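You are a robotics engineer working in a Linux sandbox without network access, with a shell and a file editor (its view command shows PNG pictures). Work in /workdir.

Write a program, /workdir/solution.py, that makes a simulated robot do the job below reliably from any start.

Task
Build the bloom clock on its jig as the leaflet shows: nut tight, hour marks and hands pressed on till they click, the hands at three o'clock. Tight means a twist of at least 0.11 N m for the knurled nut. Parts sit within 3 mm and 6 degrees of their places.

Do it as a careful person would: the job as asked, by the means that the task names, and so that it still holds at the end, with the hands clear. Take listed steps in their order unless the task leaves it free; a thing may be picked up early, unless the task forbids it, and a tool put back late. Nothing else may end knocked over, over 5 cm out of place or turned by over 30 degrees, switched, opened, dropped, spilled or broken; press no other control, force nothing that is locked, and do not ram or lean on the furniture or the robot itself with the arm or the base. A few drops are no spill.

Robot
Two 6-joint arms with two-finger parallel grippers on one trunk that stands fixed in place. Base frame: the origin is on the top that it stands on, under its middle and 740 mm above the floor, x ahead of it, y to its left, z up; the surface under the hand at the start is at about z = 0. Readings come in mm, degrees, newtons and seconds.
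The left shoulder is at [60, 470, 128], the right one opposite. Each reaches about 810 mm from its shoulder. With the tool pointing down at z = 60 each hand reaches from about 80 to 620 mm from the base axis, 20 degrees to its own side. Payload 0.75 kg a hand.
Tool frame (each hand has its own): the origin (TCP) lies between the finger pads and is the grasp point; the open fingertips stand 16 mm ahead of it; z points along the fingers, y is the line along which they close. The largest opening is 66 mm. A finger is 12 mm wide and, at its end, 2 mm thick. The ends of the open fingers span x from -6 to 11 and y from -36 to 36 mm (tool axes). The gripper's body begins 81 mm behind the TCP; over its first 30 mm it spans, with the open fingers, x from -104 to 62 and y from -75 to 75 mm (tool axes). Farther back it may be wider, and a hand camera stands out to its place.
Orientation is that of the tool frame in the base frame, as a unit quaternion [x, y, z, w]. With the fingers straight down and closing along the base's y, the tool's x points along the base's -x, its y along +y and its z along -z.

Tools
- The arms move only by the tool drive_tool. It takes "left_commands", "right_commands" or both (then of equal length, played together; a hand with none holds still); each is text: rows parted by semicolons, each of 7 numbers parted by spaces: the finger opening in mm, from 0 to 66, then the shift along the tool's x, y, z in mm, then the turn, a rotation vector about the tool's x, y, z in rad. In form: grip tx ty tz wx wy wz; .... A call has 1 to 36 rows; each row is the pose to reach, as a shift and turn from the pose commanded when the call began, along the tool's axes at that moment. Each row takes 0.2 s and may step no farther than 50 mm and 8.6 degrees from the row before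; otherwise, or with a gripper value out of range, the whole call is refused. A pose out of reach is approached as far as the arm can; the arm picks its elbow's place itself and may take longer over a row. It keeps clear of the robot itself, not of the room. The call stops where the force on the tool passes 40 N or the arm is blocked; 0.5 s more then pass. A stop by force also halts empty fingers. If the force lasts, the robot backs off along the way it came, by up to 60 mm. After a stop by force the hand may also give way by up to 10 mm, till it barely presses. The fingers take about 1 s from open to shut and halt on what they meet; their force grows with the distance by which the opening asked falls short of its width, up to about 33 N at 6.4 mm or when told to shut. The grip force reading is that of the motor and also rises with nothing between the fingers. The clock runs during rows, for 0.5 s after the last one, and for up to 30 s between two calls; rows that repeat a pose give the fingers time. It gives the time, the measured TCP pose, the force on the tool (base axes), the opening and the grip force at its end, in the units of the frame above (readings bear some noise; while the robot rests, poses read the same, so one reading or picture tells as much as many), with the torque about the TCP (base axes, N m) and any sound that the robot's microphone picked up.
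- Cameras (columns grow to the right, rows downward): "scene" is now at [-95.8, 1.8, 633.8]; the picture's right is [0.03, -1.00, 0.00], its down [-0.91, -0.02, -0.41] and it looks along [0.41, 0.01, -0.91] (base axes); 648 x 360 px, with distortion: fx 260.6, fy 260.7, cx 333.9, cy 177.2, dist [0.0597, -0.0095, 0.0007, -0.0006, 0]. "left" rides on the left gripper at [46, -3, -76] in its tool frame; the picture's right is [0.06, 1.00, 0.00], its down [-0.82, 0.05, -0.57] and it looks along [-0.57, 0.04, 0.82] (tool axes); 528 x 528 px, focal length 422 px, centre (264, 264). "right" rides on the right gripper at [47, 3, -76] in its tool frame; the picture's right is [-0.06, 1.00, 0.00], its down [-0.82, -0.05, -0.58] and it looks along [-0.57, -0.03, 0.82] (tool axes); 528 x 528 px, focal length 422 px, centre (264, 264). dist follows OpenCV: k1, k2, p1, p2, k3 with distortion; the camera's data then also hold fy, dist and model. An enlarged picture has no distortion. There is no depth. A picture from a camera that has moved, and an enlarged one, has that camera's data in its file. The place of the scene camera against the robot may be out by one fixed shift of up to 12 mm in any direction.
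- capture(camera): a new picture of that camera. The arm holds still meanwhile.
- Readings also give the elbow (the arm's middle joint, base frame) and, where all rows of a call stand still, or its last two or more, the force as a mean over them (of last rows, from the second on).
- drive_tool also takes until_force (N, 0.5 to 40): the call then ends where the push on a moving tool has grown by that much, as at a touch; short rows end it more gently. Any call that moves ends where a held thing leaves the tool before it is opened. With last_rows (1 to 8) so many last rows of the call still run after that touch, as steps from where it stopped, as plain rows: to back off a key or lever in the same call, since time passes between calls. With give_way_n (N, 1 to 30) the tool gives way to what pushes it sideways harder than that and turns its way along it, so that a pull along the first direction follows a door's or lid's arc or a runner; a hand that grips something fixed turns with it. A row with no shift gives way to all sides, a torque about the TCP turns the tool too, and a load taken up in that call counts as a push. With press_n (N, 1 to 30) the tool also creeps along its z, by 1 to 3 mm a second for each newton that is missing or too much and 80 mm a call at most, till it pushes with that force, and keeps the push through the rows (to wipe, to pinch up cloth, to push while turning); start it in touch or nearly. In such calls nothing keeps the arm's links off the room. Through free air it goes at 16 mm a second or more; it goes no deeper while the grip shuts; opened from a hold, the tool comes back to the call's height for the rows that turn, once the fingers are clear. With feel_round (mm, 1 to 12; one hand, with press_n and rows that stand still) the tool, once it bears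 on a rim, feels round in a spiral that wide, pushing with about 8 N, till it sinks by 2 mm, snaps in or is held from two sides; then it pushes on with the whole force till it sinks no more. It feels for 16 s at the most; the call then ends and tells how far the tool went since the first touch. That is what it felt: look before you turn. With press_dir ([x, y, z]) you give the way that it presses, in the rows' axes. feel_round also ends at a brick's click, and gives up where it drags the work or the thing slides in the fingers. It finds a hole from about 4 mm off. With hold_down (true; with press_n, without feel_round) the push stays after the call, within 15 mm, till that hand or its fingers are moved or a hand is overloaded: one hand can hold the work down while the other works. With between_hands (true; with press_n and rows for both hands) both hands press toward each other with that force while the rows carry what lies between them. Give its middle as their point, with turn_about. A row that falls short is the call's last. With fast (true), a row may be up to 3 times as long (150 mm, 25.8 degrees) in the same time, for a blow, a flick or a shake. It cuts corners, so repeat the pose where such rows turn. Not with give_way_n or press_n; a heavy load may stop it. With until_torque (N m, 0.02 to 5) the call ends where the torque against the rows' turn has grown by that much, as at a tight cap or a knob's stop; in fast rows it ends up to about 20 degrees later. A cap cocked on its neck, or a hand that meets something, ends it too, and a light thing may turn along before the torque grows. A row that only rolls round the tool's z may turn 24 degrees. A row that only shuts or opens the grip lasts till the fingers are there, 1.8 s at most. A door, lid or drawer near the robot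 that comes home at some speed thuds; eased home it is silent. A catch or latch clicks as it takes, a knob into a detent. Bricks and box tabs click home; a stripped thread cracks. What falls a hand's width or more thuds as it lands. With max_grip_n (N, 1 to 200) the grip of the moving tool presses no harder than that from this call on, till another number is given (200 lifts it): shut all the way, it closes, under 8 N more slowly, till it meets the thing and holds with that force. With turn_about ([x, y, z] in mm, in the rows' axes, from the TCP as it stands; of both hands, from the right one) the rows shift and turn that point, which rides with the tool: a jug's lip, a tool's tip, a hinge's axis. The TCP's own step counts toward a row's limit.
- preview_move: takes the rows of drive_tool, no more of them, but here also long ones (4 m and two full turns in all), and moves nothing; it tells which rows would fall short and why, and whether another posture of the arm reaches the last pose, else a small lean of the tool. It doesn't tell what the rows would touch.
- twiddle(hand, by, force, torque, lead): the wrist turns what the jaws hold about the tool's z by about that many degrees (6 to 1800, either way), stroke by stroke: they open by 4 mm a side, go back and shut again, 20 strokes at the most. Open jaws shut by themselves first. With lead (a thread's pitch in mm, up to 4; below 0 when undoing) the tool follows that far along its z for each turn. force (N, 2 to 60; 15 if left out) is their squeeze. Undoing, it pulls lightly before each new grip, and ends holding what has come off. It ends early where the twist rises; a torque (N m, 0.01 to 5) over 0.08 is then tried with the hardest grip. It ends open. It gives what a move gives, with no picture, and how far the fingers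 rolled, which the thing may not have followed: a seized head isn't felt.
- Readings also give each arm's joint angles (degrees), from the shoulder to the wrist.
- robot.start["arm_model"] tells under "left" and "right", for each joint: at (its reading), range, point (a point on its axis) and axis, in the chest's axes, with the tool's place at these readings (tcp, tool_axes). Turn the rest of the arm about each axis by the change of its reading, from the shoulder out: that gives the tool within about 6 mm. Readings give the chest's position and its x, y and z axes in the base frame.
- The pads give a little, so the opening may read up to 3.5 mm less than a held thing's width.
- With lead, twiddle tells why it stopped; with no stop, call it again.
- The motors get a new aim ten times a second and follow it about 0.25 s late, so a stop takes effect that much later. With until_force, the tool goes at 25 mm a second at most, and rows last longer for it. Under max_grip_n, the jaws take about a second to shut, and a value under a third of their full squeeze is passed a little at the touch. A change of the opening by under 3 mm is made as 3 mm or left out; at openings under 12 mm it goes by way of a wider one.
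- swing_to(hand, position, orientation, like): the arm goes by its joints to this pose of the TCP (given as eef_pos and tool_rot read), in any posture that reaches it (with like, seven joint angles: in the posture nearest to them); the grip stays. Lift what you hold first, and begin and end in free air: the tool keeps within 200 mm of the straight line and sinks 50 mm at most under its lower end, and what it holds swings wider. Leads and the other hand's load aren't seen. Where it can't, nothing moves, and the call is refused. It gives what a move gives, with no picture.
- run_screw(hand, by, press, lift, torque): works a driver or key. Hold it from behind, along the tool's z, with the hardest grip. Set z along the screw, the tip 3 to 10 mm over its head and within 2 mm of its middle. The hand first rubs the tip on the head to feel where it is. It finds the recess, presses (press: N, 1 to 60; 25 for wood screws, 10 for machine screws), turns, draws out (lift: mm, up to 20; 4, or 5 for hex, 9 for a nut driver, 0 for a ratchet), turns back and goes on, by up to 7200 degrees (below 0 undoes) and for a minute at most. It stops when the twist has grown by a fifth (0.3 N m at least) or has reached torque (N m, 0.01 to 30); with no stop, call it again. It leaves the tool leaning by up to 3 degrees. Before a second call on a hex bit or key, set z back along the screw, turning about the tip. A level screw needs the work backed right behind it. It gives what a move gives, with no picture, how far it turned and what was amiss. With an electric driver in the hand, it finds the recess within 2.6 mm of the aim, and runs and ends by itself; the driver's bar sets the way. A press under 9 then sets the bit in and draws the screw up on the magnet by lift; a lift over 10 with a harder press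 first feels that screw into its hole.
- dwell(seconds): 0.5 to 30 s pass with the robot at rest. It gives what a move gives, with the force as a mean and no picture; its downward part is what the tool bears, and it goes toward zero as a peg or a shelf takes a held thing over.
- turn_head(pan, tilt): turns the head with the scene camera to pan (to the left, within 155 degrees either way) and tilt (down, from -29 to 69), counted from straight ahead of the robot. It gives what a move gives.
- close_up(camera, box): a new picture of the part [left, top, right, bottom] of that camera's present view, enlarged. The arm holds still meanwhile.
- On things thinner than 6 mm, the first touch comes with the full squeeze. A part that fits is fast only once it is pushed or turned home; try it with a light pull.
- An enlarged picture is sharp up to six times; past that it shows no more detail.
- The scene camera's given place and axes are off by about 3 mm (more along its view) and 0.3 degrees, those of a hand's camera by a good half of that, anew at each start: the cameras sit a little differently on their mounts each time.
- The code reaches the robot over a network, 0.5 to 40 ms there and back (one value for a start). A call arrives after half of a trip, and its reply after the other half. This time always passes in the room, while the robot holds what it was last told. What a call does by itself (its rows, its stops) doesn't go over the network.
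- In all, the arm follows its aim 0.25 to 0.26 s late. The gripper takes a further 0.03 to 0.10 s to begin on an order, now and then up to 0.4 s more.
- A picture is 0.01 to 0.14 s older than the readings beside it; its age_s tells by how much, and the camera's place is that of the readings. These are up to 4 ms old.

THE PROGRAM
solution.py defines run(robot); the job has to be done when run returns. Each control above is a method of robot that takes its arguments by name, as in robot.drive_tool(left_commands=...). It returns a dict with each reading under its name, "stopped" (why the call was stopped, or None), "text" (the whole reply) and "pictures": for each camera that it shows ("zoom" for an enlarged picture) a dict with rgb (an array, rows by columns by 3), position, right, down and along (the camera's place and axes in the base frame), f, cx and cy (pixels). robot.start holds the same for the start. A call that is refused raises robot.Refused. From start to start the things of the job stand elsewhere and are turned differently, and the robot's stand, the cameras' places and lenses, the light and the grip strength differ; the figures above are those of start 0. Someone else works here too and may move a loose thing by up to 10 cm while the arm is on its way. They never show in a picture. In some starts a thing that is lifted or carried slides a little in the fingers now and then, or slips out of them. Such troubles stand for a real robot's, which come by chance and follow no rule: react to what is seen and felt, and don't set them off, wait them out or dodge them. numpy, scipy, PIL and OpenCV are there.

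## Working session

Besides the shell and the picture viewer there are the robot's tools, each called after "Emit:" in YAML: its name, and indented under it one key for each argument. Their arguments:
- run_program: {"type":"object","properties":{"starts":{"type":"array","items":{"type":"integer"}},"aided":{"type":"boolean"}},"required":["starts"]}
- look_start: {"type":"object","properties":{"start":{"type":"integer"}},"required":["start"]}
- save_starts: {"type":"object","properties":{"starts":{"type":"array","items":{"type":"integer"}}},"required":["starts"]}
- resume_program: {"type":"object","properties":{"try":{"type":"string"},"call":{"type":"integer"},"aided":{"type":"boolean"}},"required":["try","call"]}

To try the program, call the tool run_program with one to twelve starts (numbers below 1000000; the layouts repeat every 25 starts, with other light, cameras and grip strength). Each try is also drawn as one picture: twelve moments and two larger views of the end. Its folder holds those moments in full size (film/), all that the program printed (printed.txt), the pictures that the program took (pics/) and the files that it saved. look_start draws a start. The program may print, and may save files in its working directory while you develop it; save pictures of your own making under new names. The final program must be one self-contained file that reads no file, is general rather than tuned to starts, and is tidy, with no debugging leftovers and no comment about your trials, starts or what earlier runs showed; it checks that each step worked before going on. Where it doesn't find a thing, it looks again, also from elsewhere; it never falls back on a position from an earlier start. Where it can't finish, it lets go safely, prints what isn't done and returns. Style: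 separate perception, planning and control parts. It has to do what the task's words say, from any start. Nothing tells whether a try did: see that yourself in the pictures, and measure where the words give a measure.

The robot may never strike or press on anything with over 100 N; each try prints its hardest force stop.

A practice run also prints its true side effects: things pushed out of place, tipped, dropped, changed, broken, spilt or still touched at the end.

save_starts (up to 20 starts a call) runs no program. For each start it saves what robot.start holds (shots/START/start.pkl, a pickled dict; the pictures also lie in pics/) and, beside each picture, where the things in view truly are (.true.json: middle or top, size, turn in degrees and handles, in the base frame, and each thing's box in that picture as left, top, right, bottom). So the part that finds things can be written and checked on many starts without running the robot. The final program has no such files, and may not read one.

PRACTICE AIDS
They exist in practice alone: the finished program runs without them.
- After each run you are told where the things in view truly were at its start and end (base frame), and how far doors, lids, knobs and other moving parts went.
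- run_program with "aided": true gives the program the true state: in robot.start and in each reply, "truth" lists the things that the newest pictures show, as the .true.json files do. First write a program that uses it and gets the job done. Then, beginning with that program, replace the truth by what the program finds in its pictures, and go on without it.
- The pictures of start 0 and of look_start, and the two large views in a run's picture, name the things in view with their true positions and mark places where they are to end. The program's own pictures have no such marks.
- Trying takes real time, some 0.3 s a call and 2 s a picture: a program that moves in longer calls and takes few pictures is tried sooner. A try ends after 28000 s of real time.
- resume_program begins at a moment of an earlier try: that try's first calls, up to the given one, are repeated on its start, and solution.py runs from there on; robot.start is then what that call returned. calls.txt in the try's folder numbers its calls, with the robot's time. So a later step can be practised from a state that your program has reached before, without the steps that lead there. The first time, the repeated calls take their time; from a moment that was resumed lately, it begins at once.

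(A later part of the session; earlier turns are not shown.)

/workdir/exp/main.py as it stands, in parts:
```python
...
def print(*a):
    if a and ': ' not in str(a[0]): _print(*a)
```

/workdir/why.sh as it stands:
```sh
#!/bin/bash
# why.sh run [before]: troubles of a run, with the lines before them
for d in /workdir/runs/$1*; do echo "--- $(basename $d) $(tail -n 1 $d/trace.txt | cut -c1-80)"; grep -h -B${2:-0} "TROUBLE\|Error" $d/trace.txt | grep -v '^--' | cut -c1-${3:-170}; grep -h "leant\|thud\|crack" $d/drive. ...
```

Emit:
run_program:
  starts: [14,17,10,12,22]
  aided: true

```text
start 14: the program ran to its end; ended at 857 s after 599 calls; force stops 0; side effects: none; picture: runs/083_start14/film.png
truly, at the start (base frame, mm): clock movement middle [159.0, -157.0, 25.0], turned -178.0 degrees; rubber washer middle [403.0, -357.0, 23.0], turned -90.0 degrees; painted clock face middle [314.0, 135.0, 48.0], turned -55.0 degrees; knurled nut middle [150.0, -249.0, 5.0], turned -77.0 degrees; large hour mark middle [477.0, -224.0, 7.0], turned -157.0 degrees; large hour mark middle [439.0, -247.0, 14.0], turned -90.0 degrees; small hour mark middle [256.0, -352.0, 7.0], turned -82.0 degrees; small hour mark middle [356.0, -428.0, 7.0], turned -12.0 degrees; large hour mark middle [439.0, -283.0, 14.0], turned -90.0 degrees; large hour mark middle [524.0, -244.0, 7.0], turned -88.0 degrees; hour hand middle [204.0, -322.0, 4.0], turned 102.0 degrees; minute hand middle [250.0, -433.0, 4.0], turned -44.0 degrees; oak frame strip middle [362.0, 463.0, 11.0], turned -179.0 degrees; oak frame strip middle [358.0, 515.0, 11.0], turned 0.0 degrees; oak frame strip middle [358.0, 411.0, 11.0], turned -1.0 degrees; oak frame strip middle [362.0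, 359.0, 11.0], turned 180.0 degrees
truly, at the end (base frame, mm): clock movement middle [358.0, -60.0, 65.0], turned 179.0 degrees; painted clock face middle [359.0, -60.0, 62.0], turned -91.0 degrees; knurled nut middle [358.0, -60.0, 69.0], turned -53.0 degrees; large hour mark middle [477.0, -224.0, 7.0], turned -157.0 degrees; large hour mark middle [439.0, -247.0, 14.0], turned -90.0 degrees; large hour mark middle [439.0, -283.0, 14.0], turned -90.0 degrees; large hour mark middle [524.0, -244.0, 7.0], turned -88.0 degrees; hour hand middle [204.0, -322.0, 4.0], turned 102.0 degrees; minute hand middle [250.0, -433.0, 4.0], turned -44.0 degrees; face rest middle [314.0, 135.0, 23.0], turned -55.0 degrees; leaflet middle [589.0, 41.0, 133.0], turned -86.0 degrees; pin holder middle [403.0, -283.0, 13.0], turned -90.0 degrees; oak frame strip middle [362.0, 359.0, 11.0], turned 180.0 degrees; oak frame strip middle [358.0, 411.0, 11.0], turned -1.0 degrees; oak frame strip middle [362.0, 463.0, 11.0], turned -179.0 degrees; oak frame strip middle [358.0, 515.0, 11.0], turned 0.0 degrees
before [('clock moveme', 125.0, [358.0, -60.0, 65.0], 0), ('painted cloc', -99.0, [358.0, -61.0, 62.0], 0)]
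twisted [('clock moveme', 125.0, [358.0, -60.0, 67.0], 0), ('painted cloc', -99.0, [358.0, -61.0, 64.0], 0)]
after [('clock moveme', 179.0, [358.0, -60.0, 65.0], 0), ('painted cloc', -46.0, [359.0, -60.0, 62.0], 0)]
done
end [('clock moveme', 179.0, [358.0, -60.0, 65.0], 0), ('painted cloc', -91.0, [359.0, -60.0, 62.0], 0)]

start 17: the program ran to its end; ended at 741 s after 487 calls; force stops 0; side effects: none; picture: runs/083_start17/film.png
truly, at the start (base frame, mm): clock movement middle [431.0, 17.0, 25.0], turned 81.0 degrees; rubber washer middle [353.0, -357.0, 23.0], turned -90.0 degrees; painted clock face middle [210.0, 151.0, 48.0], turned -62.0 degrees; knurled nut middle [207.0, -170.0, 5.0], turned 68.0 degrees; large hour mark middle [482.0, -80.0, 7.0], turned -9.0 degrees; small hour mark middle [182.0, -59.0, 7.0], turned -130.0 degrees; large hour mark middle [389.0, -247.0, 14.0], turned -90.0 degrees; small hour mark middle [212.0, -295.0, 7.0], turned 171.0 degrees; small hour mark middle [317.0, -319.0, 14.0], turned -90.0 degrees; large hour mark middle [472.0, -305.0, 7.0], turned -132.0 degrees; small hour mark middle [447.0, -237.0, 7.0], turned -121.0 degrees; large hour mark middle [474.0, -379.0, 7.0], turned -180.0 degrees; small hour mark middle [353.0, -283.0, 14.0], turned -90.0 degrees; small hour mark middle [441.0, -342.0, 7.0], turned 151.0 degrees; hour hand middle [114.0, -302.0, 4.0], turned -86.0 degrees; minute hand middle [228.0, -416.0, 4.0], turned -41.0 degrees
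truly, at the end (base frame, mm): clock movement middle [308.0, -60.0, 65.0], turned 89.0 degrees; painted clock face middle [308.0, -60.0, 62.0], turned -91.0 degrees; knurled nut middle [308.0, -60.0, 69.0], turned 113.0 degrees; large hour mark middle [389.0, -247.0, 14.0], turned -90.0 degrees; large hour mark middle [472.0, -305.0, 7.0], turned -132.0 degrees; large hour mark middle [474.0, -379.0, 7.0], turned -180.0 degrees; hour hand middle [114.0, -302.0, 4.0], turned -86.0 degrees; minute hand middle [228.0, -416.0, 4.0], turned -41.0 degrees; face rest middle [210.0, 151.0, 23.0], turned -62.0 degrees; pin holder middle [353.0, -283.0, 13.0], turned -90.0 degrees; oak frame strip middle [312.0, 359.0, 11.0], turned 180.0 degrees; oak frame strip middle [308.0, 411.0, 11.0], turned -1.0 degrees; oak frame strip middle [312.0, 463.0, 11.0], turned -179.0 degrees; leaflet middle [623.0, -130.0, 133.0], turned -93.0 degrees; oak frame strip middle [308.0, 515.0, 11.0], turned 0.0 degrees; black mounting board middle [318.0, 690.0, 18.0], turned -90.0 degrees
before [('clock moveme', 36.0, [308.0, -60.0, 65.0], 0), ('painted cloc', -120.0, [308.0, -60.0, 62.0], 0)]
twisted [('clock moveme', 35.0, [308.0, -60.0, 67.0], 0), ('painted cloc', -121.0, [308.0, -61.0, 64.0], 0)]
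after [('clock moveme', 90.0, [308.0, -60.0, 65.0], 0), ('painted cloc', -67.0, [308.0, -61.0, 62.0], 0)]
done
end [('clock moveme', 89.0, [308.0, -60.0, 65.0], 0), ('painted cloc', -91.0, [308.0, -60.0, 62.0], 0)]

start 10: the program ran to its end; ended at 791 s after 517 calls; force stops 0; side effects: none; picture: runs/083_start10/film.png
truly, at the start (base frame, mm): clock movement middle [177.0, -248.0, 25.0], turned -34.0 degrees; rubber washer middle [403.0, -407.0, 23.0], turned -90.0 degrees; painted clock face middle [298.0, 102.0, 48.0], turned -93.0 degrees; knurled nut middle [264.0, -261.0, 5.0], turned -115.0 degrees; large hour mark middle [514.0, -82.0, 7.0], turned -7.0 degrees; small hour mark middle [312.0, -261.0, 7.0], turned 135.0 degrees; small hour mark middle [367.0, -297.0, 14.0], turned -90.0 degrees; large hour mark middle [524.0, -205.0, 7.0], turned -98.0 degrees; small hour mark middle [367.0, -333.0, 14.0], turned -90.0 degrees; small hour mark middle [367.0, -369.0, 14.0], turned -90.0 degrees; large hour mark middle [529.0, -284.0, 7.0], turned -140.0 degrees; small hour mark middle [485.0, -258.0, 7.0], turned -11.0 degrees; large hour mark middle [439.0, -369.0, 14.0], turned -90.0 degrees; small hour mark middle [403.0, -333.0, 14.0], turned -90.0 degrees; small hour mark middle [300.0, -215.0, 7.0], turned 19.0 degrees; hour hand middle [235.0, -350.0, 4.0], turned 81.0 degrees
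truly, at the end (base frame, mm): clock movement middle [358.0, -110.0, 65.0], turned -91.0 degrees; painted clock face middle [357.0, -110.0, 62.0], turned -91.0 degrees; knurled nut middle [358.0, -110.0, 69.0], turned -172.0 degrees; small hour mark middle [312.0, -261.0, 7.0], turned 135.0 degrees; small hour mark middle [367.0, -297.0, 14.0], turned -90.0 degrees; large hour mark middle [524.0, -205.0, 7.0], turned -98.0 degrees; small hour mark middle [367.0, -333.0, 14.0], turned -90.0 degrees; small hour mark middle [367.0, -369.0, 14.0], turned -90.0 degrees; large hour mark middle [529.0, -284.0, 7.0], turned -140.0 degrees; small hour mark middle [485.0, -258.0, 7.0], turned -11.0 degrees; large hour mark middle [439.0, -369.0, 14.0], turned -90.0 degrees; small hour mark middle [403.0, -333.0, 14.0], turned -90.0 degrees; small hour mark middle [300.0, -215.0, 7.0], turned 19.0 degrees; hour hand middle [235.0, -350.0, 4.0], turned 81.0 degrees; minute hand middle [244.0, -422.0, 4.0], turned 120.0 degrees; face rest middle [298.0, 102.0, 23.0], turned -93.0 degrees
before [('clock moveme', -55.0, [358.0, -110.0, 65.0], 0), ('painted cloc', -94.0, [358.0, -111.0, 62.0], 0)]
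twisted [('clock moveme', -55.0, [358.0, -110.0, 67.0], 0), ('painted cloc', -94.0, [358.0, -111.0, 64.0], 0)]
after [('clock moveme', -90.0, [358.0, -110.0, 65.0], 0), ('painted cloc', -130.0, [357.0, -111.0, 62.0], 0)]
done
end [('clock moveme', -91.0, [358.0, -110.0, 65.0], 0), ('painted cloc', -91.0, [357.0, -110.0, 62.0], 0)]

start 12: the program ran to its end; ended at 577 s after 422 calls; force stops 0; side effects: none; picture: runs/083_start12/film.png
truly, at the start (base frame, mm): clock movement middle [103.0, -259.0, 25.0], turned 46.0 degrees; rubber washer middle [399.0, -366.0, 23.0], turned -91.0 degrees; painted clock face middle [342.0, 206.0, 48.0], turned -110.0 degrees; knurled nut middle [268.0, -253.0, 5.0], turned 82.0 degrees; large hour mark middle [454.0, -110.0, 7.0], turned 42.0 degrees; small hour mark middle [316.0, -203.0, 7.0], turned 13.0 degrees; small hour mark middle [365.0, -255.0, 14.0], turned -91.0 degrees; large hour mark middle [443.0, -166.0, 7.0], turned -73.0 degrees; small hour mark middle [364.0, -291.0, 14.0], turned -91.0 degrees; small hour mark middle [363.0, -327.0, 14.0], turned -91.0 degrees; large hour mark middle [506.0, -234.0, 7.0], turned 28.0 degrees; small hour mark middle [401.0, -256.0, 14.0], turned -91.0 degrees; large hour mark middle [538.0, -318.0, 7.0], turned -58.0 degrees; small hour mark middle [484.0, -327.0, 7.0], turned -56.0 degrees; small hour mark middle [399.0, -328.0, 14.0], turned -91.0 degrees; hour hand middle [162.0, -360.0, 4.0], turned 61.0 degrees
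truly, at the end (base frame, mm): clock movement middle [358.0, -60.0, 65.0], turned -1.0 degrees; painted clock face middle [358.0, -60.0, 62.0], turned -92.0 degrees; knurled nut middle [358.0, -60.0, 69.0], turned 34.0 degrees; large hour mark middle [443.0, -166.0, 7.0], turned -73.0 degrees; large hour mark middle [506.0, -234.0, 7.0], turned 28.0 degrees; large hour mark middle [538.0, -318.0, 7.0], turned -58.0 degrees; hour hand middle [162.0, -360.0, 4.0], turned 61.0 degrees; minute hand middle [242.0, -383.0, 4.0], turned -103.0 degrees; leaflet middle [600.0, 13.0, 133.0], turned -85.0 degrees; pin holder middle [400.0, -292.0, 13.0], turned -91.0 degrees; face rest middle [342.0, 206.0, 23.0], turned -110.0 degrees; oak frame strip middle [362.0, 359.0, 11.0], turned 180.0 degrees; oak frame strip middle [358.0, 411.0, 11.0], turned -1.0 degrees; oak frame strip middle [362.0, 463.0, 11.0], turned -179.0 degrees; oak frame strip middle [358.0, 515.0, 11.0], turned 0.0 degrees; black mounting board middle [368.0, 690.0, 18.0], turned -90.0 degrees
before [('clock moveme', 35.0, [358.0, -60.0, 65.0], 0), ('painted cloc', -56.0, [358.0, -60.0, 62.0], 0)]
twisted [('clock moveme', 35.0, [358.0, -60.0, 67.0], 1), ('painted cloc', -56.0, [357.0, -60.0, 64.0], 1)]
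after [('clock moveme', -1.0, [358.0, -60.0, 65.0], 0), ('painted cloc', -92.0, [358.0, -60.0, 62.0], 0)]
done
end [('clock moveme', -1.0, [358.0, -60.0, 65.0], 0), ('painted cloc', -92.0, [358.0, -60.0, 62.0], 0)]

start 22: the program ran to its end; ended at 752 s after 535 calls; force stops 1, the hardest at 139 N; side effects: none; picture: runs/083_start22/film.png
truly, at the start (base frame, mm): clock movement middle [127.0, -196.0, 25.0], turned -140.0 degrees; rubber washer middle [335.0, -376.0, 23.0], turned -90.0 degrees; painted clock face middle [390.0, 168.0, 48.0], turned -97.0 degrees; knurled nut middle [206.0, -165.0, 5.0], turned 142.0 degrees; large hour mark middle [416.0, -174.0, 7.0], turned -36.0 degrees; small hour mark middle [298.0, -230.0, 14.0], turned -90.0 degrees; small hour mark middle [298.0, -266.0, 14.0], turned -90.0 degrees; large hour mark middle [496.0, -122.0, 7.0], turned -117.0 degrees; small hour mark middle [298.0, -302.0, 14.0], turned -90.0 degrees; small hour mark middle [298.0, -338.0, 14.0], turned -90.0 degrees; large hour mark middle [370.0, -302.0, 14.0], turned -90.0 degrees; large hour mark middle [547.0, -312.0, 7.0], turned -14.0 degrees; hour hand middle [98.0, -296.0, 4.0], turned -144.0 degrees; minute hand middle [359.0, -420.0, 4.0], turned -90.0 degrees; oak frame strip middle [312.0, 463.0, 11.0], turned -179.0 degrees; oak frame strip middle [308.0, 515.0, 11.0], turned 0.0 degrees
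truly, at the end (base frame, mm): clock movement middle [308.0, -60.0, 65.0], turned 179.0 degrees; painted clock face middle [308.0, -61.0, 62.0], turned -91.0 degrees; knurled nut middle [308.0, -60.0, 69.0], turned 91.0 degrees; large hour mark middle [416.0, -174.0, 7.0], turned -36.0 degrees; large hour mark middle [370.0, -302.0, 14.0], turned -90.0 degrees; small hour mark middle [440.0, -79.0, 7.0], turned 54.0 degrees; hour hand middle [98.0, -296.0, 4.0], turned -144.0 degrees; minute hand middle [359.0, -420.0, 4.0], turned -90.0 degrees; face rest middle [390.0, 168.0, 23.0], turned -97.0 degrees; pin holder middle [334.0, -302.0, 13.0], turned -90.0 degrees; oak frame strip middle [312.0, 359.0, 11.0], turned 180.0 degrees; oak frame strip middle [308.0, 411.0, 11.0], turned -1.0 degrees; oak frame strip middle [312.0, 463.0, 11.0], turned -179.0 degrees; leaflet middle [635.0, -59.0, 133.0], turned -90.0 degrees; oak frame strip middle [308.0, 515.0, 11.0], turned 0.0 degrees; black mounting board middle [318.0, 690.0, 18.0], turned -90.0 degrees
before [('clock moveme', -144.0, [308.0, -60.0, 65.0], 0), ('painted cloc', -98.0, [309.0, -60.0, 62.0], 0)]
twisted [('clock moveme', -145.0, [308.0, -60.0, 66.0], 0), ('painted cloc', -98.0, [309.0, -60.0, 63.0], 0)]
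after [('clock moveme', 180.0, [308.0, -61.0, 65.0], 0), ('painted cloc', -134.0, [308.0, -61.0, 62.0], 0)]
done
end [('clock moveme', 179.0, [308.0, -60.0, 65.0], 0), ('painted cloc', -91.0, [308.0, -61.0, 62.0], 0)]
```

```bash
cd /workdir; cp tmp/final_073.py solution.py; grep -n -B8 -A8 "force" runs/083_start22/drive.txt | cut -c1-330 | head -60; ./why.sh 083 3
```

```text
--- 083_start10 == checkpoint tightening the nut call 514 t=781.9
--- 083_start12 == checkpoint tightening the nut call 419 t=566.7
--- 083_start14 == checkpoint tightening the nut call 596 t=846.8
--- 083_start17 == checkpoint tightening the nut call 484 t=730.8
--- 083_start22 == checkpoint tightening the nut call 532 t=741.6
 33 t=214 sunk off=[-0.34 -1.01  9.27]
 34 t=215 sunk off=[-1.15 -2.38  5.31]
 35 t=217 held washer [307.32 -64.63  65.5 ] tilt 1.2 [0.94, 0.94, 0.94] d=[ 0.   -0.01  0.01] [-0.03 -0.15  0.  ]
 36 t=217 TROUBLE why=the washer does not go into its place
```

View /workdir/runs/083_start22/film.png

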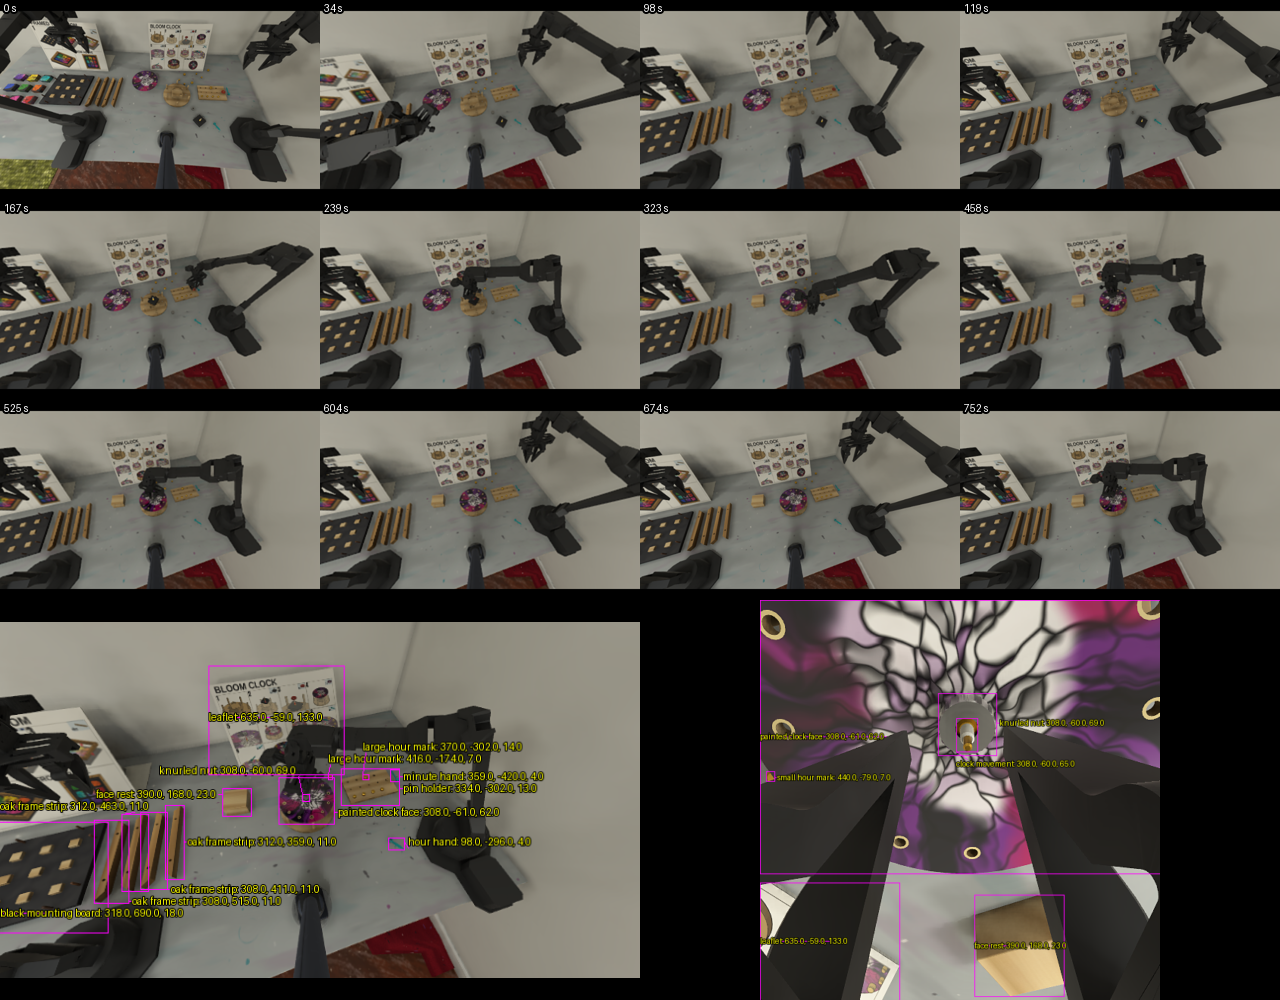

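```bash
cd /workdir; grep -v "\[\]$" runs/083_start22/drive.txt | awk 'length($0)>125' | cut -c1-420 | head -20; ls runs/083_start22 | grep -v "^v"; grep -v "drive_tool$\|close_up$\|capture$" runs/083_start22/calls.txt | head -40
```

```text
365.8 r n=25 [307.37 -59.25  92.06] q=[  58.7   26.9   78.     0.8   74.5 -116.2] F=[-2.8 -5.  -3.9] op=20.6 gf=33.3  ['stops so far: 1, the hardest at 139 N']
367.5 r n=6 [307.72 -63.36  92.21] q=[  58.7   26.6   78.4    0.1   74.9 -116.2] F=[ 6.3 11.8  3.6] op=20.6 gf=33.4  ['stops so far: 1, the hardest at 139 N']
368.6 r n=3 [308.93 -63.26  93.51] q=[  58.6   26.5   78.3    0.    74.8 -161.3] F=[3.6 7.2 5.8] op=20.9 gf=33.2  ['stops so far: 1, the hardest at 139 N']
369.3 r n=1 [308.93 -63.27  93.6 ] q=[  58.6   26.5   78.4   -0.1   74.7 -161.7] F=[-3.4 -5.3 -2.9] op=20.9 gf=33.3  ['stops so far: 1, the hardest at 139 N']
370.4 r n=2 [309.13 -63.27  93.9 ] q=[  58.6   26.5   78.4   -0.1   74.8 -161.3] F=[-3.5 -4.1 -2.5] op=29.9 gf=0.1  ['stops so far: 1, the hardest at 139 N']
371.1 r n=1 [309.03 -63.07  93.91] q=[  58.6   26.5   78.3   -0.    74.9 -147.9] F=[ 2.3  4.  -0.9] op=29.9 gf=0.1  ['stops so far: 1, the hardest at 139 N']
372.4 r n=3 [310.93 -63.37  93.9 ] q=[  58.4   26.5   78.2   -0.    74.7 -147.7] F=[2.8 6.5 1.5] op=29.9 gf=0.1  ['stops so far: 1, the hardest at 139 N']
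373.5 r n=2 [311.14 -63.08  93.9 ] q=[  58.4   26.4   78.4   -0.1   74.4 -147.9] F=[5.6 8.7 3.6] op=21.2 gf=32.9  ['stops so far: 1, the hardest at 139 N']
374.2 r n=1 [311.24 -63.08  93.9 ] q=[  58.4   26.5   78.4   -0.1   74.4 -147.9] F=[-5.8 -7.   4.2] op=21.2 gf=33.0  ['stops so far: 1, the hardest at 139 N']
383.5 r n=26 [309.64 -61.67  89.12] q=[ 58.6  27.1  78.2   0.   74.4 152.6] F=[0.3 1.7 1.9] op=20.6 gf=32.5  ['stops so far: 1, the hardest at 139 N']
384.2 r n=1 [309.64 -61.67  89.11] q=[ 58.7  27.1  78.3  -0.1  74.3 152.9] F=[-1.7 -3.8  0.2] op=20.6 gf=32.6  ['stops so far: 1, the hardest at 139 N']
385.4 r n=2 [309.74 -61.67  89.31] q=[ 58.7  27.1  78.2  -0.1  74.4 152.9] F=[-2.7 -3.3 -2.7] op=30.4 gf=0.0  ['stops so far: 1, the hardest at 139 N']
388.7 r n=14 [309.24 -61.86  88.72] q=[  58.6   27.1   78.3    0.2   74.4 -146.5] F=[-4.2 -6.2 -3.2] op=30.4 gf=0.0  ['stops so far: 1, the hardest at 139 N']
389.9 r n=2 [309.24 -61.77  88.92] q=[  58.6   27.1   78.3    0.1   74.3 -147. ] F=[-2.3 -3.5 -0.7] op=20.6 gf=33.0  ['stops so far: 1, the hardest at 139 N']
390.6 r n=1 [309.24 -61.77  88.82] q=[  58.6   27.1   78.3    0.1   74.3 -147. ] F=[-4.7 -5.6  4.9] op=20.6 gf=33.2  ['stops so far: 1, the hardest at 139 N']
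398.5 r n=25 [309.64 -61.47  88.22] q=[ 58.6  27.3  78.1   0.   74.5 152.4] F=[-6.  -9.2  1.6] op=20.6 gf=32.9  ['stops so far: 1, the hardest at 139 N']
399.2 r n=1 [309.64 -61.46  88.32] q=[ 58.6  27.4  78.    0.1  74.7 152.4] F=[ -5.9 -10.4   0.2] op=20.6 gf=33.3  ['stops so far: 1, the hardest at 139 N']
400.4 r n=2 [309.74 -61.46  88.72] q=[ 58.6  27.4  77.9   0.1  74.7 152.4] F=[-5.7 -9.3 -4.1] op=30.4 gf=0.0  ['stops so far: 1, the hardest at 139 N']
403.7 r n=14 [310.04 -61.27  89.01] q=[  58.7   27.4   77.9   -0.1   74.7 -146.5] F=[1.8 4.  0. ] op=30.4 gf=0.1  ['stops so far: 1, the hardest at 139 N']
404.9 r n=3 [310.03 -61.97  87.31] q=[  58.7   27.5   78.    -0.2   74.7 -146.8] F=[1.9 2.2 1.1] op=30.4 gf=0.1  ['stops so far: 1, the hardest at 139 N']
calls.txt
drive.txt
film
film.png
pics
printed.txt
solution.py
tau.txt
trace.txt
1 0.8 s swing_to
5 3.7 s swing_to
8 5.0 s turn_head
85 115.4 s dwell
104 120.3 s preview_move
125 154.2 s dwell
144 159.2 s preview_move
212 254.0 s dwell
252 297.2 s dwell
295 338.1 s dwell
311 365.8 s swing_to
359 459.0 s dwell
389 522.5 s swing_to
499 700.2 s swing_to
532 741.6 s dwell
```

```bash
cd /workdir; awk '$1>325 && $1<372' runs/083_start22/drive.txt | cut -c1-200; awk '{split($2,a,"="); if (a[2]>325 && a[2]<390) print}' runs/083_start22/trace.txt | cut -c1-170; awk '$1>350 && $1<370' runs/083_start22/tau.txt | cut -c1-140
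```

```text
327.5 r n=17 [316.35 -49.99 122.56] q=[58.4 29.2 68.3  0.7 83.2 -1.9] F=[4.1 6.5 1.2] op=20.6 gf=33.2  
329.5 r n=7 [308.63 -64.1  112.93] q=[58.2 26.1 75.3  0.9 79.2 -1.8] F=[ 0.4  0.  -1.8] op=20.6 gf=33.0  
331.4 r n=7 [309.13 -63.41  95.45] q=[58.3 27.2 76.8  0.8 76.9 -1.8] F=[ 8.3 11.8  1.4] op=20.6 gf=32.8  
333.1 r n=6 [308.72 -63.81  89.75] q=[58.3 28.  76.7  0.8 77.  -1.8] F=[ -7.3 -10.8   0. ] op=20.6 gf=33.4  
333.9 r n=1 [308.72 -63.9   89.76] q=[58.3 28.  76.6  0.8 77.1 -1.8] F=[-4.2 -7.2 -6.4] op=20.6 gf=33.1  
335.0 r n=2 [308.62 -64.    90.06] q=[58.3 28.  76.7  0.8 77.1 -1.8] F=[-3.4 -5.  -4.6] op=30.4 gf=0.0  
337.1 r n=8 [309.73 -63.97 117.53] q=[58.1 26.8 73.2  0.9 81.7 -2. ] F=[ 2.   3.1 -0.6] op=30.4 gf=0.1  
343.9 r n=26 [308.62 -64.84 116.46] q=[  58.7   25.3   75.9   -0.2   78.7 -149.9] F=[-5.4 -9.8 -5.9] op=30.4 gf=0.1  
344.6 r n=1 [308.42 -64.63 117.67] q=[  58.6   25.3   75.7   -0.1   79.  -148. ] F=[ -7.5 -11.2  -5.3] op=30.4 gf=0.1  
346.8 r n=8 [308.61 -64.76  93.7 ] q=[  58.6   26.4   78.6   -0.1   75.  -147.9] F=[4.1 5.6 2. ] op=30.4 gf=0.1  
347.9 r n=3 [308.12 -64.16  90.21] q=[  58.6   26.8   78.6   -0.    74.8 -148. ] F=[ 2.7  1.9 -1.4] op=30.4 gf=0.1  
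349.0 r n=2 [308.21 -64.26  90.2 ] q=[  58.7   26.8   78.5   -0.1   74.9 -148.1] F=[ 3.7  4.5 -0.1] op=20.6 gf=32.8  
349.8 r n=1 [308.21 -64.26  90.2 ] q=[  58.7   26.8   78.5   -0.1   74.9 -148.1] F=[6.2 9.  9.8] op=20.6 gf=33.7  
356.3 r n=26 [308.11 -64.16  89.31] q=[ 58.7  27.   78.4  -0.1  75.  152. ] F=[-5.  -6.9  1.2] op=20.6 gf=32.6  
357.0 r n=1 [308.01 -64.16  89.31] q=[ 58.7  27.   78.4  -0.1  75.  152.2] F=[1.  2.7 0.1] op=20.6 gf=33.2  
358.1 r n=2 [308.11 -64.26  89.41] q=[ 58.7  27.   78.4  -0.1  75.  152.2] F=[ 0.5  1.9 -1.5] op=30.7 gf=0.1  
361.5 r n=14 [308.01 -64.36  89.61] q=[  58.6   26.9   78.5   -0.    74.9 -146.8] F=[4.1 4.6 0.5] op=30.7 gf=0.0  
362.7 r n=2 [307.81 -64.36  89.8 ] q=[  58.7   26.9   78.5   -0.1   75.  -147. ] F=[-1.8 -4.2  0.1] op=20.6 gf=33.1  
363.4 r n=1 [307.81 -64.36  89.7 ] q=[  58.7   26.9   78.5   -0.1   75.  -147. ] F=[-4.3 -8.8  0.2] op=20.6 gf=33.1  
365.8 r n=25 [307.37 -59.25  92.06] q=[  58.7   26.9   78.     0.8   74.5 -116.2] F=[-2.8 -5.  -3.9] op=20.6 gf=33.3  ['stops so far: 1, the hardest at 139 N']
367.5 r n=6 [307.72 -63.36  92.21] q=[  58.7   26.6   78.4    0.1   74.9 -116.2] F=[ 6.3 11.8  3.6] op=20.6 gf=33.4  ['stops so far: 1, the hardest at 139 N']
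368.6 r n=3 [308.93 -63.26  93.51] q=[  58.6   26.5   78.3    0.    74.8 -161.3] F=[3.6 7.2 5.8] op=20.9 gf=33.2  ['stops so far: 1, the hardest at 139 N']
369.3 r n=1 [308.93 -63.27  93.6 ] q=[  58.6   26.5   78.4   -0.1   74.7 -161.7] F=[-3.4 -5.3 -2.9] op=20.9 gf=33.3  ['stops so far: 1, the hardest at 139 N']
370.4 r n=2 [309.13 -63.27  93.9 ] q=[  58.6   26.5   78.4   -0.1   74.8 -161.3] F=[-3.5 -4.1 -2.5] op=29.9 gf=0.1  ['stops so far: 1, the hardest at 139 N']
371.1 r n=1 [309.03 -63.07  93.91] q=[  58.6   26.5   78.3   -0.    74.9 -147.9] F=[ 2.3  4.  -0.9] op=29.9 gf=0.1  ['stops so far: 1, the hardest at 139 N']
 61 t=328 held nut [316.01 -50.4  103.93] tilt 0.1 [0.98, 0.98, 0.98] d=[ 0.03  0.03 -0.01] [-0.05 -0.22 -0.  ]
 62 t=328 shaft movement [308.38 -64.39  40.  ] tilt 0.0 [0.98, 0.98, 0.98] d=[ 0.65 -0.43  0.  ] [0. 0. 0.] share=0.96
 63 t=330 settle ok=1.0 secs=0.0 miss=[ 0.13  0.06 -4.3 ]
 64 t=331 settle ok=1.0 secs=0.0 miss=[-0.35 -0.52 -2.12]
 65 t=333 sunk off=[-0.2  -0.08  6.14]
 66 t=337 left nut [308.29 -64.33  71.1 ] tilt 0.0 [(0.86, 'nu', 0)] d=[-0.1   0.06  0.  ] [0. 0. 0.]
 67 t=345 nut nut [308.29 -64.35  70.96] tilt 0.3 [(0.89, 'nu', 0), (0.89, 'nu', 0), (0.88, 'nu', 0), (0.91, 'nu', 0)] d=[ 0.   -0.03 -0.14] [ 0.15  0.21 -0.  ]
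 68 t=348 settle ok=1.0 secs=1.1 miss=[ 0.21 -0.17  0.25]
 69 t=362 nut nut [308.18 -64.16  70.4 ] tilt 0.2 [(0.89, 'nu', 0), (0.89, 'nu', 0), (0.89, 'nu', 0), (0.89, 'nu', 0)] d=[-0.11  0.2   0.28] [-0.2  -0.04 -0.  ]
 70 t=362 settle ok=1.0 secs=0.0 miss=[0.23 0.26 0.29]
 71 t=368 set back off=[-0.09  1.    2.41]
 72 t=368 met h=5.31
 73 t=371 nut nut [310.99 -63.17  73.69] tilt 1.7 [(0.67, 'nu', 2), (0.67, 'nu', 1), (0.66, 'nu', 1), (0.0, 'nu', 0)] d=[2.81 0.99 3.25] [ 1.72 -0.1  -0.  ]
 74 t=372 settle ok=1.0 secs=1.3 miss=[ 0.    0.06 -0.72]
 75 t=389 nut nut [309.38 -61.58  68.77] tilt 0.8 [(0.88, 'nu', 1), (0.88, 'nu', 0), (0.88, 'nu', 1), (0.86, 'nu', 1)] d=[-1.61  1.59 -4.08] [-1.11  0.45  0.  ]
 76 t=389 settle ok=1.0 secs=0.0 miss=[ 0.18  0.2  -0.45]
356.300 1.000 -0.407 0.600 -1.663 0.003 -1.338 0.073 -0.003 1.103 0.101 -0.035 -0.097 0.830 58.670 26.981 78.420 -0.064 74.978 152.012
357.000 1.000 -0.232 0.195 0.855 -0.162 0.602 -0.030 -0.010 0.009 -0.015 -0.001 0.005 -0.172 58.680 26.972 78.435 -0.063 74.974 152.184
358.100 1.000 -0.248 -0.339 0.398 -0.189 0.684 -0.024 0.006 0.021 -0.015 -0.001 -0.007 -0.155 58.664 26.959 78.436 -0.063 74.985 152.167
361.500 1.000 0.571 0.441 1.799 0.182 1.174 -0.039 0.023 0.109 -0.122 -0.053 0.086 -0.334 58.647 26.871 78.542 -0.012 74.893 -146.824
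362.700 1.000 0.367 0.260 -0.846 0.010 -0.519 -0.066 -0.031 0.086 -0.045 0.032 -0.048 -0.187 58.702 26.894 78.466 -0.096 75.026 -146.971
363.400 1.000 0.408 -0.279 -2.659 0.166 -1.947 0.020 0.000 1.265 -0.010 0.000 0.017 -0.000 58.702 26.899 78.477 -0.096 75.010 -146.971
365.800 1.000 0.091 -1.734 -2.368 -0.043 -0.799 -0.011 0.000 0.000 0.000 0.000 0.000 0.000 58.711 26.936 77.955 0.783 74.545 -116.172
367.500 1.000 -0.329 1.903 4.442 -0.284 2.367 -0.015 -0.008 0.260 0.046 -0.157 0.120 0.045 58.710 26.632 78.420 0.061 74.907 -116.217
368.600 1.000 -0.201 2.980 3.825 -0.386 1.530 -0.120 0.089 0.362 0.136 -0.107 0.182 -0.820 58.613 26.531 78.331 0.011 74.845 -161.339
369.300 1.000 -0.070 -1.242 -2.217 -0.174 -0.894 -0.007 -0.029 0.069 -0.096 0.072 0.120 0.314 58.642 26.461 78.427 -0.061 74.726 -161.652
```

```bash
cd /workdir; sed -n 304,313p runs/083_start22/calls.txt; grep -l "stops so far" runs/*/drive.txt | while read f; do echo $f $(grep -m1 "stops so far" $f | cut -c1-200); done; cat > solution.py <<'EOF'
import numpy as np
def show(tag,r):
    T=[(t['name'][:7],t['centre'],t['yaw'],t['tilt']) for t in r.get('truth',[]) if any(w in t['name'] for w in('movement','painted','nut'))]
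    print(tag,r['time'],r['right_eef_pos'],r['right_joint angles'][-1],'F',r['right_wrist_force'],'tq',r['right_ft_torque'],'op',r['right_opening'],r['stopped'],[l for l in r['text'].split('\n') if not l.startswith(('left','right','time','chest','head'))],T)
def rows(deg,n): return '; '.join(f'0 0 0 0 0 0 {np.radians(deg)*(k+1)/n:.5f}' for k in range(n))
def run(robot):
    show('start',robot.start)
    r=robot.drive_tool(right_commands=rows(297,25),until_torque=0.07); show('stroke',r)
    r=robot.capture(camera='right'); print([(t['name'][:7],t['centre'],t['yaw'],t['tilt']) for t in r.get('truth',[]) if any(w in t['name'] for w in('movement','painted','nut'))])
EOF
```

```text
304 357.0 s drive_tool
305 358.1 s drive_tool
306 361.5 s drive_tool
307 361.5 s close_up
308 362.7 s drive_tool
309 363.4 s drive_tool
310 365.0 s drive_tool
311 365.8 s swing_to
312 367.5 s drive_tool
313 368.6 s drive_tool
runs/035_start0/drive.txt 573.5 r n=25 [ 226.28 -395.75 181.74] q=[ 24.9 -33.1 128.2 -0.2 84.7 2.4] F=[-5.5 -4.5 -4.8] op=12.6 gf=32.8 ['hardest press of base, trunk or arm so far: 39 N', 'stops so far: 1']
runs/037_start4/drive.txt 1162.0 r n=9 [309.74 -57.02 99.11] q=[ 62.6 29.8 72.1 -7.9 82. -71. ] F=[-4.4 -8.2 -3. ] op=6.4 gf=0.1 ['stops so far: 1, the hardest at 40 N']
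runs/038_start7/drive.txt 1197.5 r n=2 [ 207.03 -478.03 24.34] q=[ 14. -13.8 151. -15.2 58.3 -10.8] F=[ 2. 1.8 -2. ] op=0.0 gf=25.8 ['stops so far: 1, the hardest at 56 N']
runs/043_start8/drive.txt 419.8 l n=14 [282.61 32.57 62.03] q=[-62.1 17. 104. -5.9 33.6 14.9] F=[-2.2 3.7 -2.6] op=49.9 gf=0.1 ['stops so far: 1, the hardest at 40 N']
runs/072_start146/drive.txt 290.9 r n=3 [ 160.89 -229.63 288.51] q=[ 66. -21.7 100.4 0.1 94.8 0.2] F=[-1. 0.7 0.4] op=50.0 gf=0.2 ['hardest press of base, trunk or arm so far: 40 N', 'stops so far: 1']
runs/078_start6/drive.txt 3077.5 l n=6 [310.69 -19.25 24.47] q=[-60.6 32.3 83.9 -7.8 42.9 8.9] F=[ 1.9 -1.6 -1. ] op=49.9 gf=0.0 ['stops so far: 1, the hardest at 40 N']
runs/083_start22/drive.txt 365.8 r n=25 [307.37 -59.25 92.06] q=[ 58.7 26.9 78. 0.8 74.5 -116.2] F=[-2.8 -5. -3.9] op=20.6 gf=33.3 ['stops so far: 1, the hardest at 139 N']
```

Emit:
resume_program:
  try: "083_start22"
  call: 309
  aided: true

```text
start 22: the program ran to its end; ended at 371 s after 2 calls; force stops 0; side effects: ck nut is still touched; picture: runs/084_start22/film.png
truly, at the start (base frame, mm): clock movement middle [127.0, -196.0, 25.0], turned -140.0 degrees; rubber washer middle [335.0, -376.0, 23.0], turned -90.0 degrees; painted clock face middle [390.0, 168.0, 48.0], turned -97.0 degrees; knurled nut middle [206.0, -165.0, 5.0], turned 142.0 degrees; large hour mark middle [416.0, -174.0, 7.0], turned -36.0 degrees; small hour mark middle [298.0, -230.0, 14.0], turned -90.0 degrees; small hour mark middle [298.0, -266.0, 14.0], turned -90.0 degrees; large hour mark middle [496.0, -122.0, 7.0], turned -117.0 degrees; small hour mark middle [298.0, -302.0, 14.0], turned -90.0 degrees; small hour mark middle [298.0,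 -338.0, 14.0], turned -90.0 degrees; large hour mark middle [370.0, -302.0, 14.0], turned -90.0 degrees; large hour mark middle [547.0, -312.0, 7.0], turned -14.0 degrees; hour hand middle [98.0, -296.0, 4.0], turned -144.0 degrees; minute hand middle [359.0, -420.0, 4.0], turned -90.0 degrees; oak frame strip middle [312.0, 463.0, 11.0], turned -179.0 degrees; oak frame strip middle [308.0, 515.0, 11.0], turned 0.0 degrees
truly, at the end (base frame, mm): clock movement middle [308.0, -63.0, 65.0], turned -136.0 degrees; painted clock face middle [308.0, -63.0, 62.0], turned -91.0 degrees; knurled nut middle [308.0, -63.0, 74.0], turned -98.0 degrees; large hour mark middle [416.0, -174.0, 7.0], turned -36.0 degrees; small hour mark middle [298.0, -230.0, 14.0], turned -90.0 degrees; small hour mark middle [298.0, -266.0, 14.0], turned -90.0 degrees; small hour mark middle [298.0, -302.0, 14.0], turned -90.0 degrees; small hour mark middle [298.0, -338.0, 14.0], turned -90.0 degrees; large hour mark middle [370.0, -302.0, 14.0], turned -90.0 degrees; hour hand middle [98.0, -296.0, 4.0], turned -144.0 degrees; minute hand middle [359.0, -420.0, 4.0], turned -90.0 degrees; face rest middle [390.0, 168.0, 23.0], turned -97.0 degrees; pin holder middle [334.0, -302.0, 13.0], turned -90.0 degrees; oak frame strip middle [312.0, 359.0, 11.0], turned 180.0 degrees; oak frame strip middle [308.0, 411.0, 11.0], turned -1.0 degrees; oak frame strip middle [312.0, 463.0, 11.0], turned -179.0 degrees
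start 363.4 [308.1, -62.1, 89.2] -149.9 F [-4.7, -7.3, 0.9] tq [0.02, -0.04, 0.0] op 20.6 None [] [('clock m', [308.0, -63.0, 65.0], -135.0, 0), ('painted', [308.0, -63.0, 62.0], -90.0, 0), ('knurled', [308.0, -63.0, 75.0], -161.0, 0), ('minute ', [359.0, -420.0, 4.0], -90.0, 0)]
stroke 371.3 [308.3, -61.9, 88.2] 146.4 F [-5.0, -6.5, 0.8] tq [0.33, -0.3, 0.07] op 20.6 None [] [('clock m', [308.0, -63.0, 65.0], -136.0, 0), ('painted', [308.0, -63.0, 62.0], -91.0, 0), ('knurled', [308.0, -63.0, 74.0], -98.0, 0), ('minute ', [359.0, -420.0, 4.0], -90.0, 0)]
[('clock m', [308.0, -63.0, 65.0], -136.0, 0), ('painted', [308.0, -63.0, 62.0], -91.0, 0), ('knurled', [308.0, -63.0, 74.0], -98.0, 0), ('minute ', [359.0, -420.0, 4.0], -90.0, 0)]
```

```bash
cd /workdir; cat > solution.py <<'EOF'
def run(robot):
    r=robot.start
    print(r['text']); print(r['stopped']); print([(t['name'][:7],t['centre'],t['yaw'],t['tilt']) for t in r.get('truth',[]) if any(w in t['name'] for w in('movement','painted','nut'))])
    robot.capture(camera='right')
EOF
```

```text
(no output)
```

Emit:
resume_program:
  try: "083_start22"
  call: 310
  aided: true

```text
start 22: the program ran to its end; ended at 365 s after 1 calls; force stops 1, the hardest at 139 N; side effects: ck nut is still touched; picture: runs/085_start22/film.png
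truly, at the start (base frame, mm): clock movement middle [127.0, -196.0, 25.0], turned -140.0 degrees; rubber washer middle [335.0, -376.0, 23.0], turned -90.0 degrees; painted clock face middle [390.0, 168.0, 48.0], turned -97.0 degrees; knurled nut middle [206.0, -165.0, 5.0], turned 142.0 degrees; large hour mark middle [416.0, -174.0, 7.0], turned -36.0 degrees; small hour mark middle [298.0, -230.0, 14.0], turned -90.0 degrees; small hour mark middle [298.0, -266.0, 14.0], turned -90.0 degrees; large hour mark middle [496.0, -122.0, 7.0], turned -117.0 degrees; small hour mark middle [298.0, -302.0, 14.0], turned -90.0 degrees; small hour mark middle [298.0, -338.0, 14.0], turned -90.0 degrees; large hour mark middle [370.0, -302.0, 14.0], turned -90.0 degrees; large hour mark middle [547.0, -312.0, 7.0], turned -14.0 degrees; hour hand middle [98.0, -296.0, 4.0], turned -144.0 degrees; minute hand middle [359.0, -420.0, 4.0], turned -90.0 degrees; oak frame strip middle [312.0, 463.0, 11.0], turned -179.0 degrees; oak frame strip middle [308.0, 515.0, 11.0], turned 0.0 degrees
truly, at the end (base frame, mm): clock movement middle [308.0, -58.0, 71.0], turned -127.0 degrees; painted clock face middle [308.0, -57.0, 69.0], turned -89.0 degrees; knurled nut middle [309.0, -58.0, 80.0], turned 20.0 degrees; large hour mark middle [370.0, -302.0, 14.0], turned -90.0 degrees; hour hand middle [98.0, -296.0, 4.0], turned -144.0 degrees; minute hand middle [359.0, -420.0, 4.0], turned -90.0 degrees; face rest middle [390.0, 168.0, 23.0], turned -97.0 degrees; pin holder middle [334.0, -302.0, 13.0], turned -90.0 degrees; oak frame strip middle [312.0, 359.0, 11.0], turned 180.0 degrees; oak frame strip middle [308.0, 411.0, 11.0], turned -1.0 degrees; oak frame strip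 middle [312.0, 463.0, 11.0], turned -179.0 degrees; leaflet middle [635.0, -59.0, 133.0], turned -90.0 degrees; oak frame strip middle [308.0, 515.0, 11.0], turned 0.0 degrees; black mounting board middle [318.0, 690.0, 18.0], turned -90.0 degrees
time: 365.0
left_eef_pos: [299.7, 381.8, 301.5]
left_tool_rot: [-0.005, 1.0, 0.026, 0.002]
left_wrist_force: [1.2, -0.5, -0.4]
left_ft_torque: [-0.02, -0.01, -0.03]
left_opening: 49.9
left_grasp_force: 0.1
left_joint angles: [22.4, -17.5, 0.0, 94.3, -2.9, 104.2, 22.3]
left_elbow: [28.9, 483.2, 432.0]
right_eef_pos: [307.3, -57.0, 91.7]
right_tool_rot: [1.0, -0.016, 0.003, -0.003]
right_wrist_force: [1.1, 2.7, 0.9]
right_ft_torque: [0.24, -0.03, -0.06]
right_opening: 21.2
right_grasp_force: 32.3
right_joint angles: [59.1, 27.2, 0.0, 77.6, -0.2, 74.8, -119.0]
right_elbow: [157.2, -306.9, 367.8]
right joints allow a turn about the tool's z of: [290.0, -50.0]
chest position: [-0.0, 0.0, 128.0]
chest axes: [[1.0, 0.0, 0.0], [0.0, 1.0, 0.0], [0.0, 0.0, 1.0]]
head pan, tilt: [-17.1, 56.0]
stops so far: 1, the hardest at 139 N
stopped in row 4 (right hand): the force on the tool passed its limit at 139 N (the readings are from after the stop); the commanded pose is now the measured one
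stopped in row 4 (right hand): the force on the tool passed its limit at 139 N (the readings are from after the stop); the commanded pose is now the measured one
[('clock m', [308.0, -58.0, 71.0], -127.0, 10), ('painted', [308.0, -57.0, 69.0], -89.0, 5), ('knurled', [309.0, -58.0, 80.0], 20.0, 10), ('minute ', [359.0, -420.0, 4.0], -90.0, 0)]
```

```bash
cd /workdir; cat > solution.py <<'EOF'
import numpy as np
def T(r): return [(t['name'][:3],t['centre'],t['yaw'],t['tilt']) for t in r.get('truth',[]) if any(w in t['name'] for w in('movement','knurled'))]
def show(tag,r):
    print(tag,r['time'],r['right_eef_pos'],r['right_joint angles'][-1],'F',r['right_wrist_force'],'op',r['right_opening'],(r['stopped'] or '')[:90],T(r))
def rows(deg,n): return '; '.join(f'0 0 0 0 0 0 {np.radians(deg)*(k+1)/n:.5f}' for k in range(n))
def run(robot):
    for k in range(24):
        a=71.28+0.01*k
        r=robot.drive_tool(right_commands=rows(a,6),until_torque=0.07)
        if r['stopped'] or k%6==0: show(f'fw{k}',r)
        if r['stopped']: break
        r=robot.drive_tool(right_commands=rows(-a,6))
        if r['stopped']: show(f'bw{k}',r); break
    show('end',r)
EOF
```

```text
(no output)
```

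Emit:
resume_program:
  try: "083_start22"
  call: 309
  aided: true

```text
start 22: the program ran to its end; ended at 365 s after 1 calls; force stops 1, the hardest at 101 N; side effects: ck nut is still touched; ck movement does not stay where it was left; ck washer does not stay where it was left; ck face does not stay where it was left; picture: runs/086_start22/film.png
truly, at the start (base frame, mm): clock movement middle [127.0, -196.0, 25.0], turned -140.0 degrees; rubber washer middle [335.0, -376.0, 23.0], turned -90.0 degrees; painted clock face middle [390.0, 168.0, 48.0], turned -97.0 degrees; knurled nut middle [206.0, -165.0, 5.0], turned 142.0 degrees; large hour mark middle [416.0, -174.0, 7.0], turned -36.0 degrees; small hour mark middle [298.0, -230.0, 14.0], turned -90.0 degrees; small hour mark middle [298.0, -266.0, 14.0], turned -90.0 degrees; large hour mark middle [496.0, -122.0, 7.0], turned -117.0 degrees; small hour mark middle [298.0, -302.0, 14.0], turned -90.0 degrees; small hour mark middle [298.0, -338.0, 14.0], turned -90.0 degrees; large hour mark middle [370.0, -302.0, 14.0], turned -90.0 degrees; large hour mark middle [547.0, -312.0, 7.0], turned -14.0 degrees; hour hand middle [98.0, -296.0, 4.0], turned -144.0 degrees; minute hand middle [359.0, -420.0, 4.0], turned -90.0 degrees; oak frame strip middle [312.0, 463.0, 11.0], turned -179.0 degrees; oak frame strip middle [308.0, 515.0, 11.0], turned 0.0 degrees
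truly, at the end (base frame, mm): clock movement middle [312.0, -60.0, 70.0], turned -135.0 degrees; painted clock face middle [312.0, -60.0, 68.0], turned -118.0 degrees; knurled nut middle [312.0, -58.0, 79.0], turned 41.0 degrees; large hour mark middle [370.0, -302.0, 14.0], turned -90.0 degrees; hour hand middle [98.0, -296.0, 4.0], turned -144.0 degrees; minute hand middle [359.0, -420.0, 4.0], turned -90.0 degrees; face rest middle [390.0, 168.0, 23.0], turned -97.0 degrees; pin holder middle [334.0, -302.0, 13.0], turned -90.0 degrees; oak frame strip middle [312.0, 359.0, 11.0], turned 180.0 degrees; oak frame strip middle [308.0, 411.0, 11.0], turned -1.0 degrees; oak frame strip middle [312.0, 463.0, 11.0], turned -179.0 degrees; leaflet middle [635.0, -59.0, 133.0], turned -90.0 degrees; oak frame strip middle [308.0, 515.0, 11.0], turned 0.0 degrees; black mounting board middle [318.0, 690.0, 18.0], turned -90.0 degrees
fw0 365.1 [306.0, -57.1, 92.1] -118.6 F [-5.9, -9.9, -0.2] op 21.2 stopped in row 4 (right hand): the force on the tool passed its limit at 101 N (the readin [('clo', [312.0, -60.0, 70.0], -135.0, 9), ('knu', [312.0, -58.0, 79.0], 41.0, 9)]
end 365.1 [306.0, -57.1, 92.1] -118.6 F [-5.9, -9.9, -0.2] op 21.2 stopped in row 4 (right hand): the force on the tool passed its limit at 101 N (the readin [('clo', [312.0, -60.0, 70.0], -135.0, 9), ('knu', [312.0, -58.0, 79.0], 41.0, 9)]
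```

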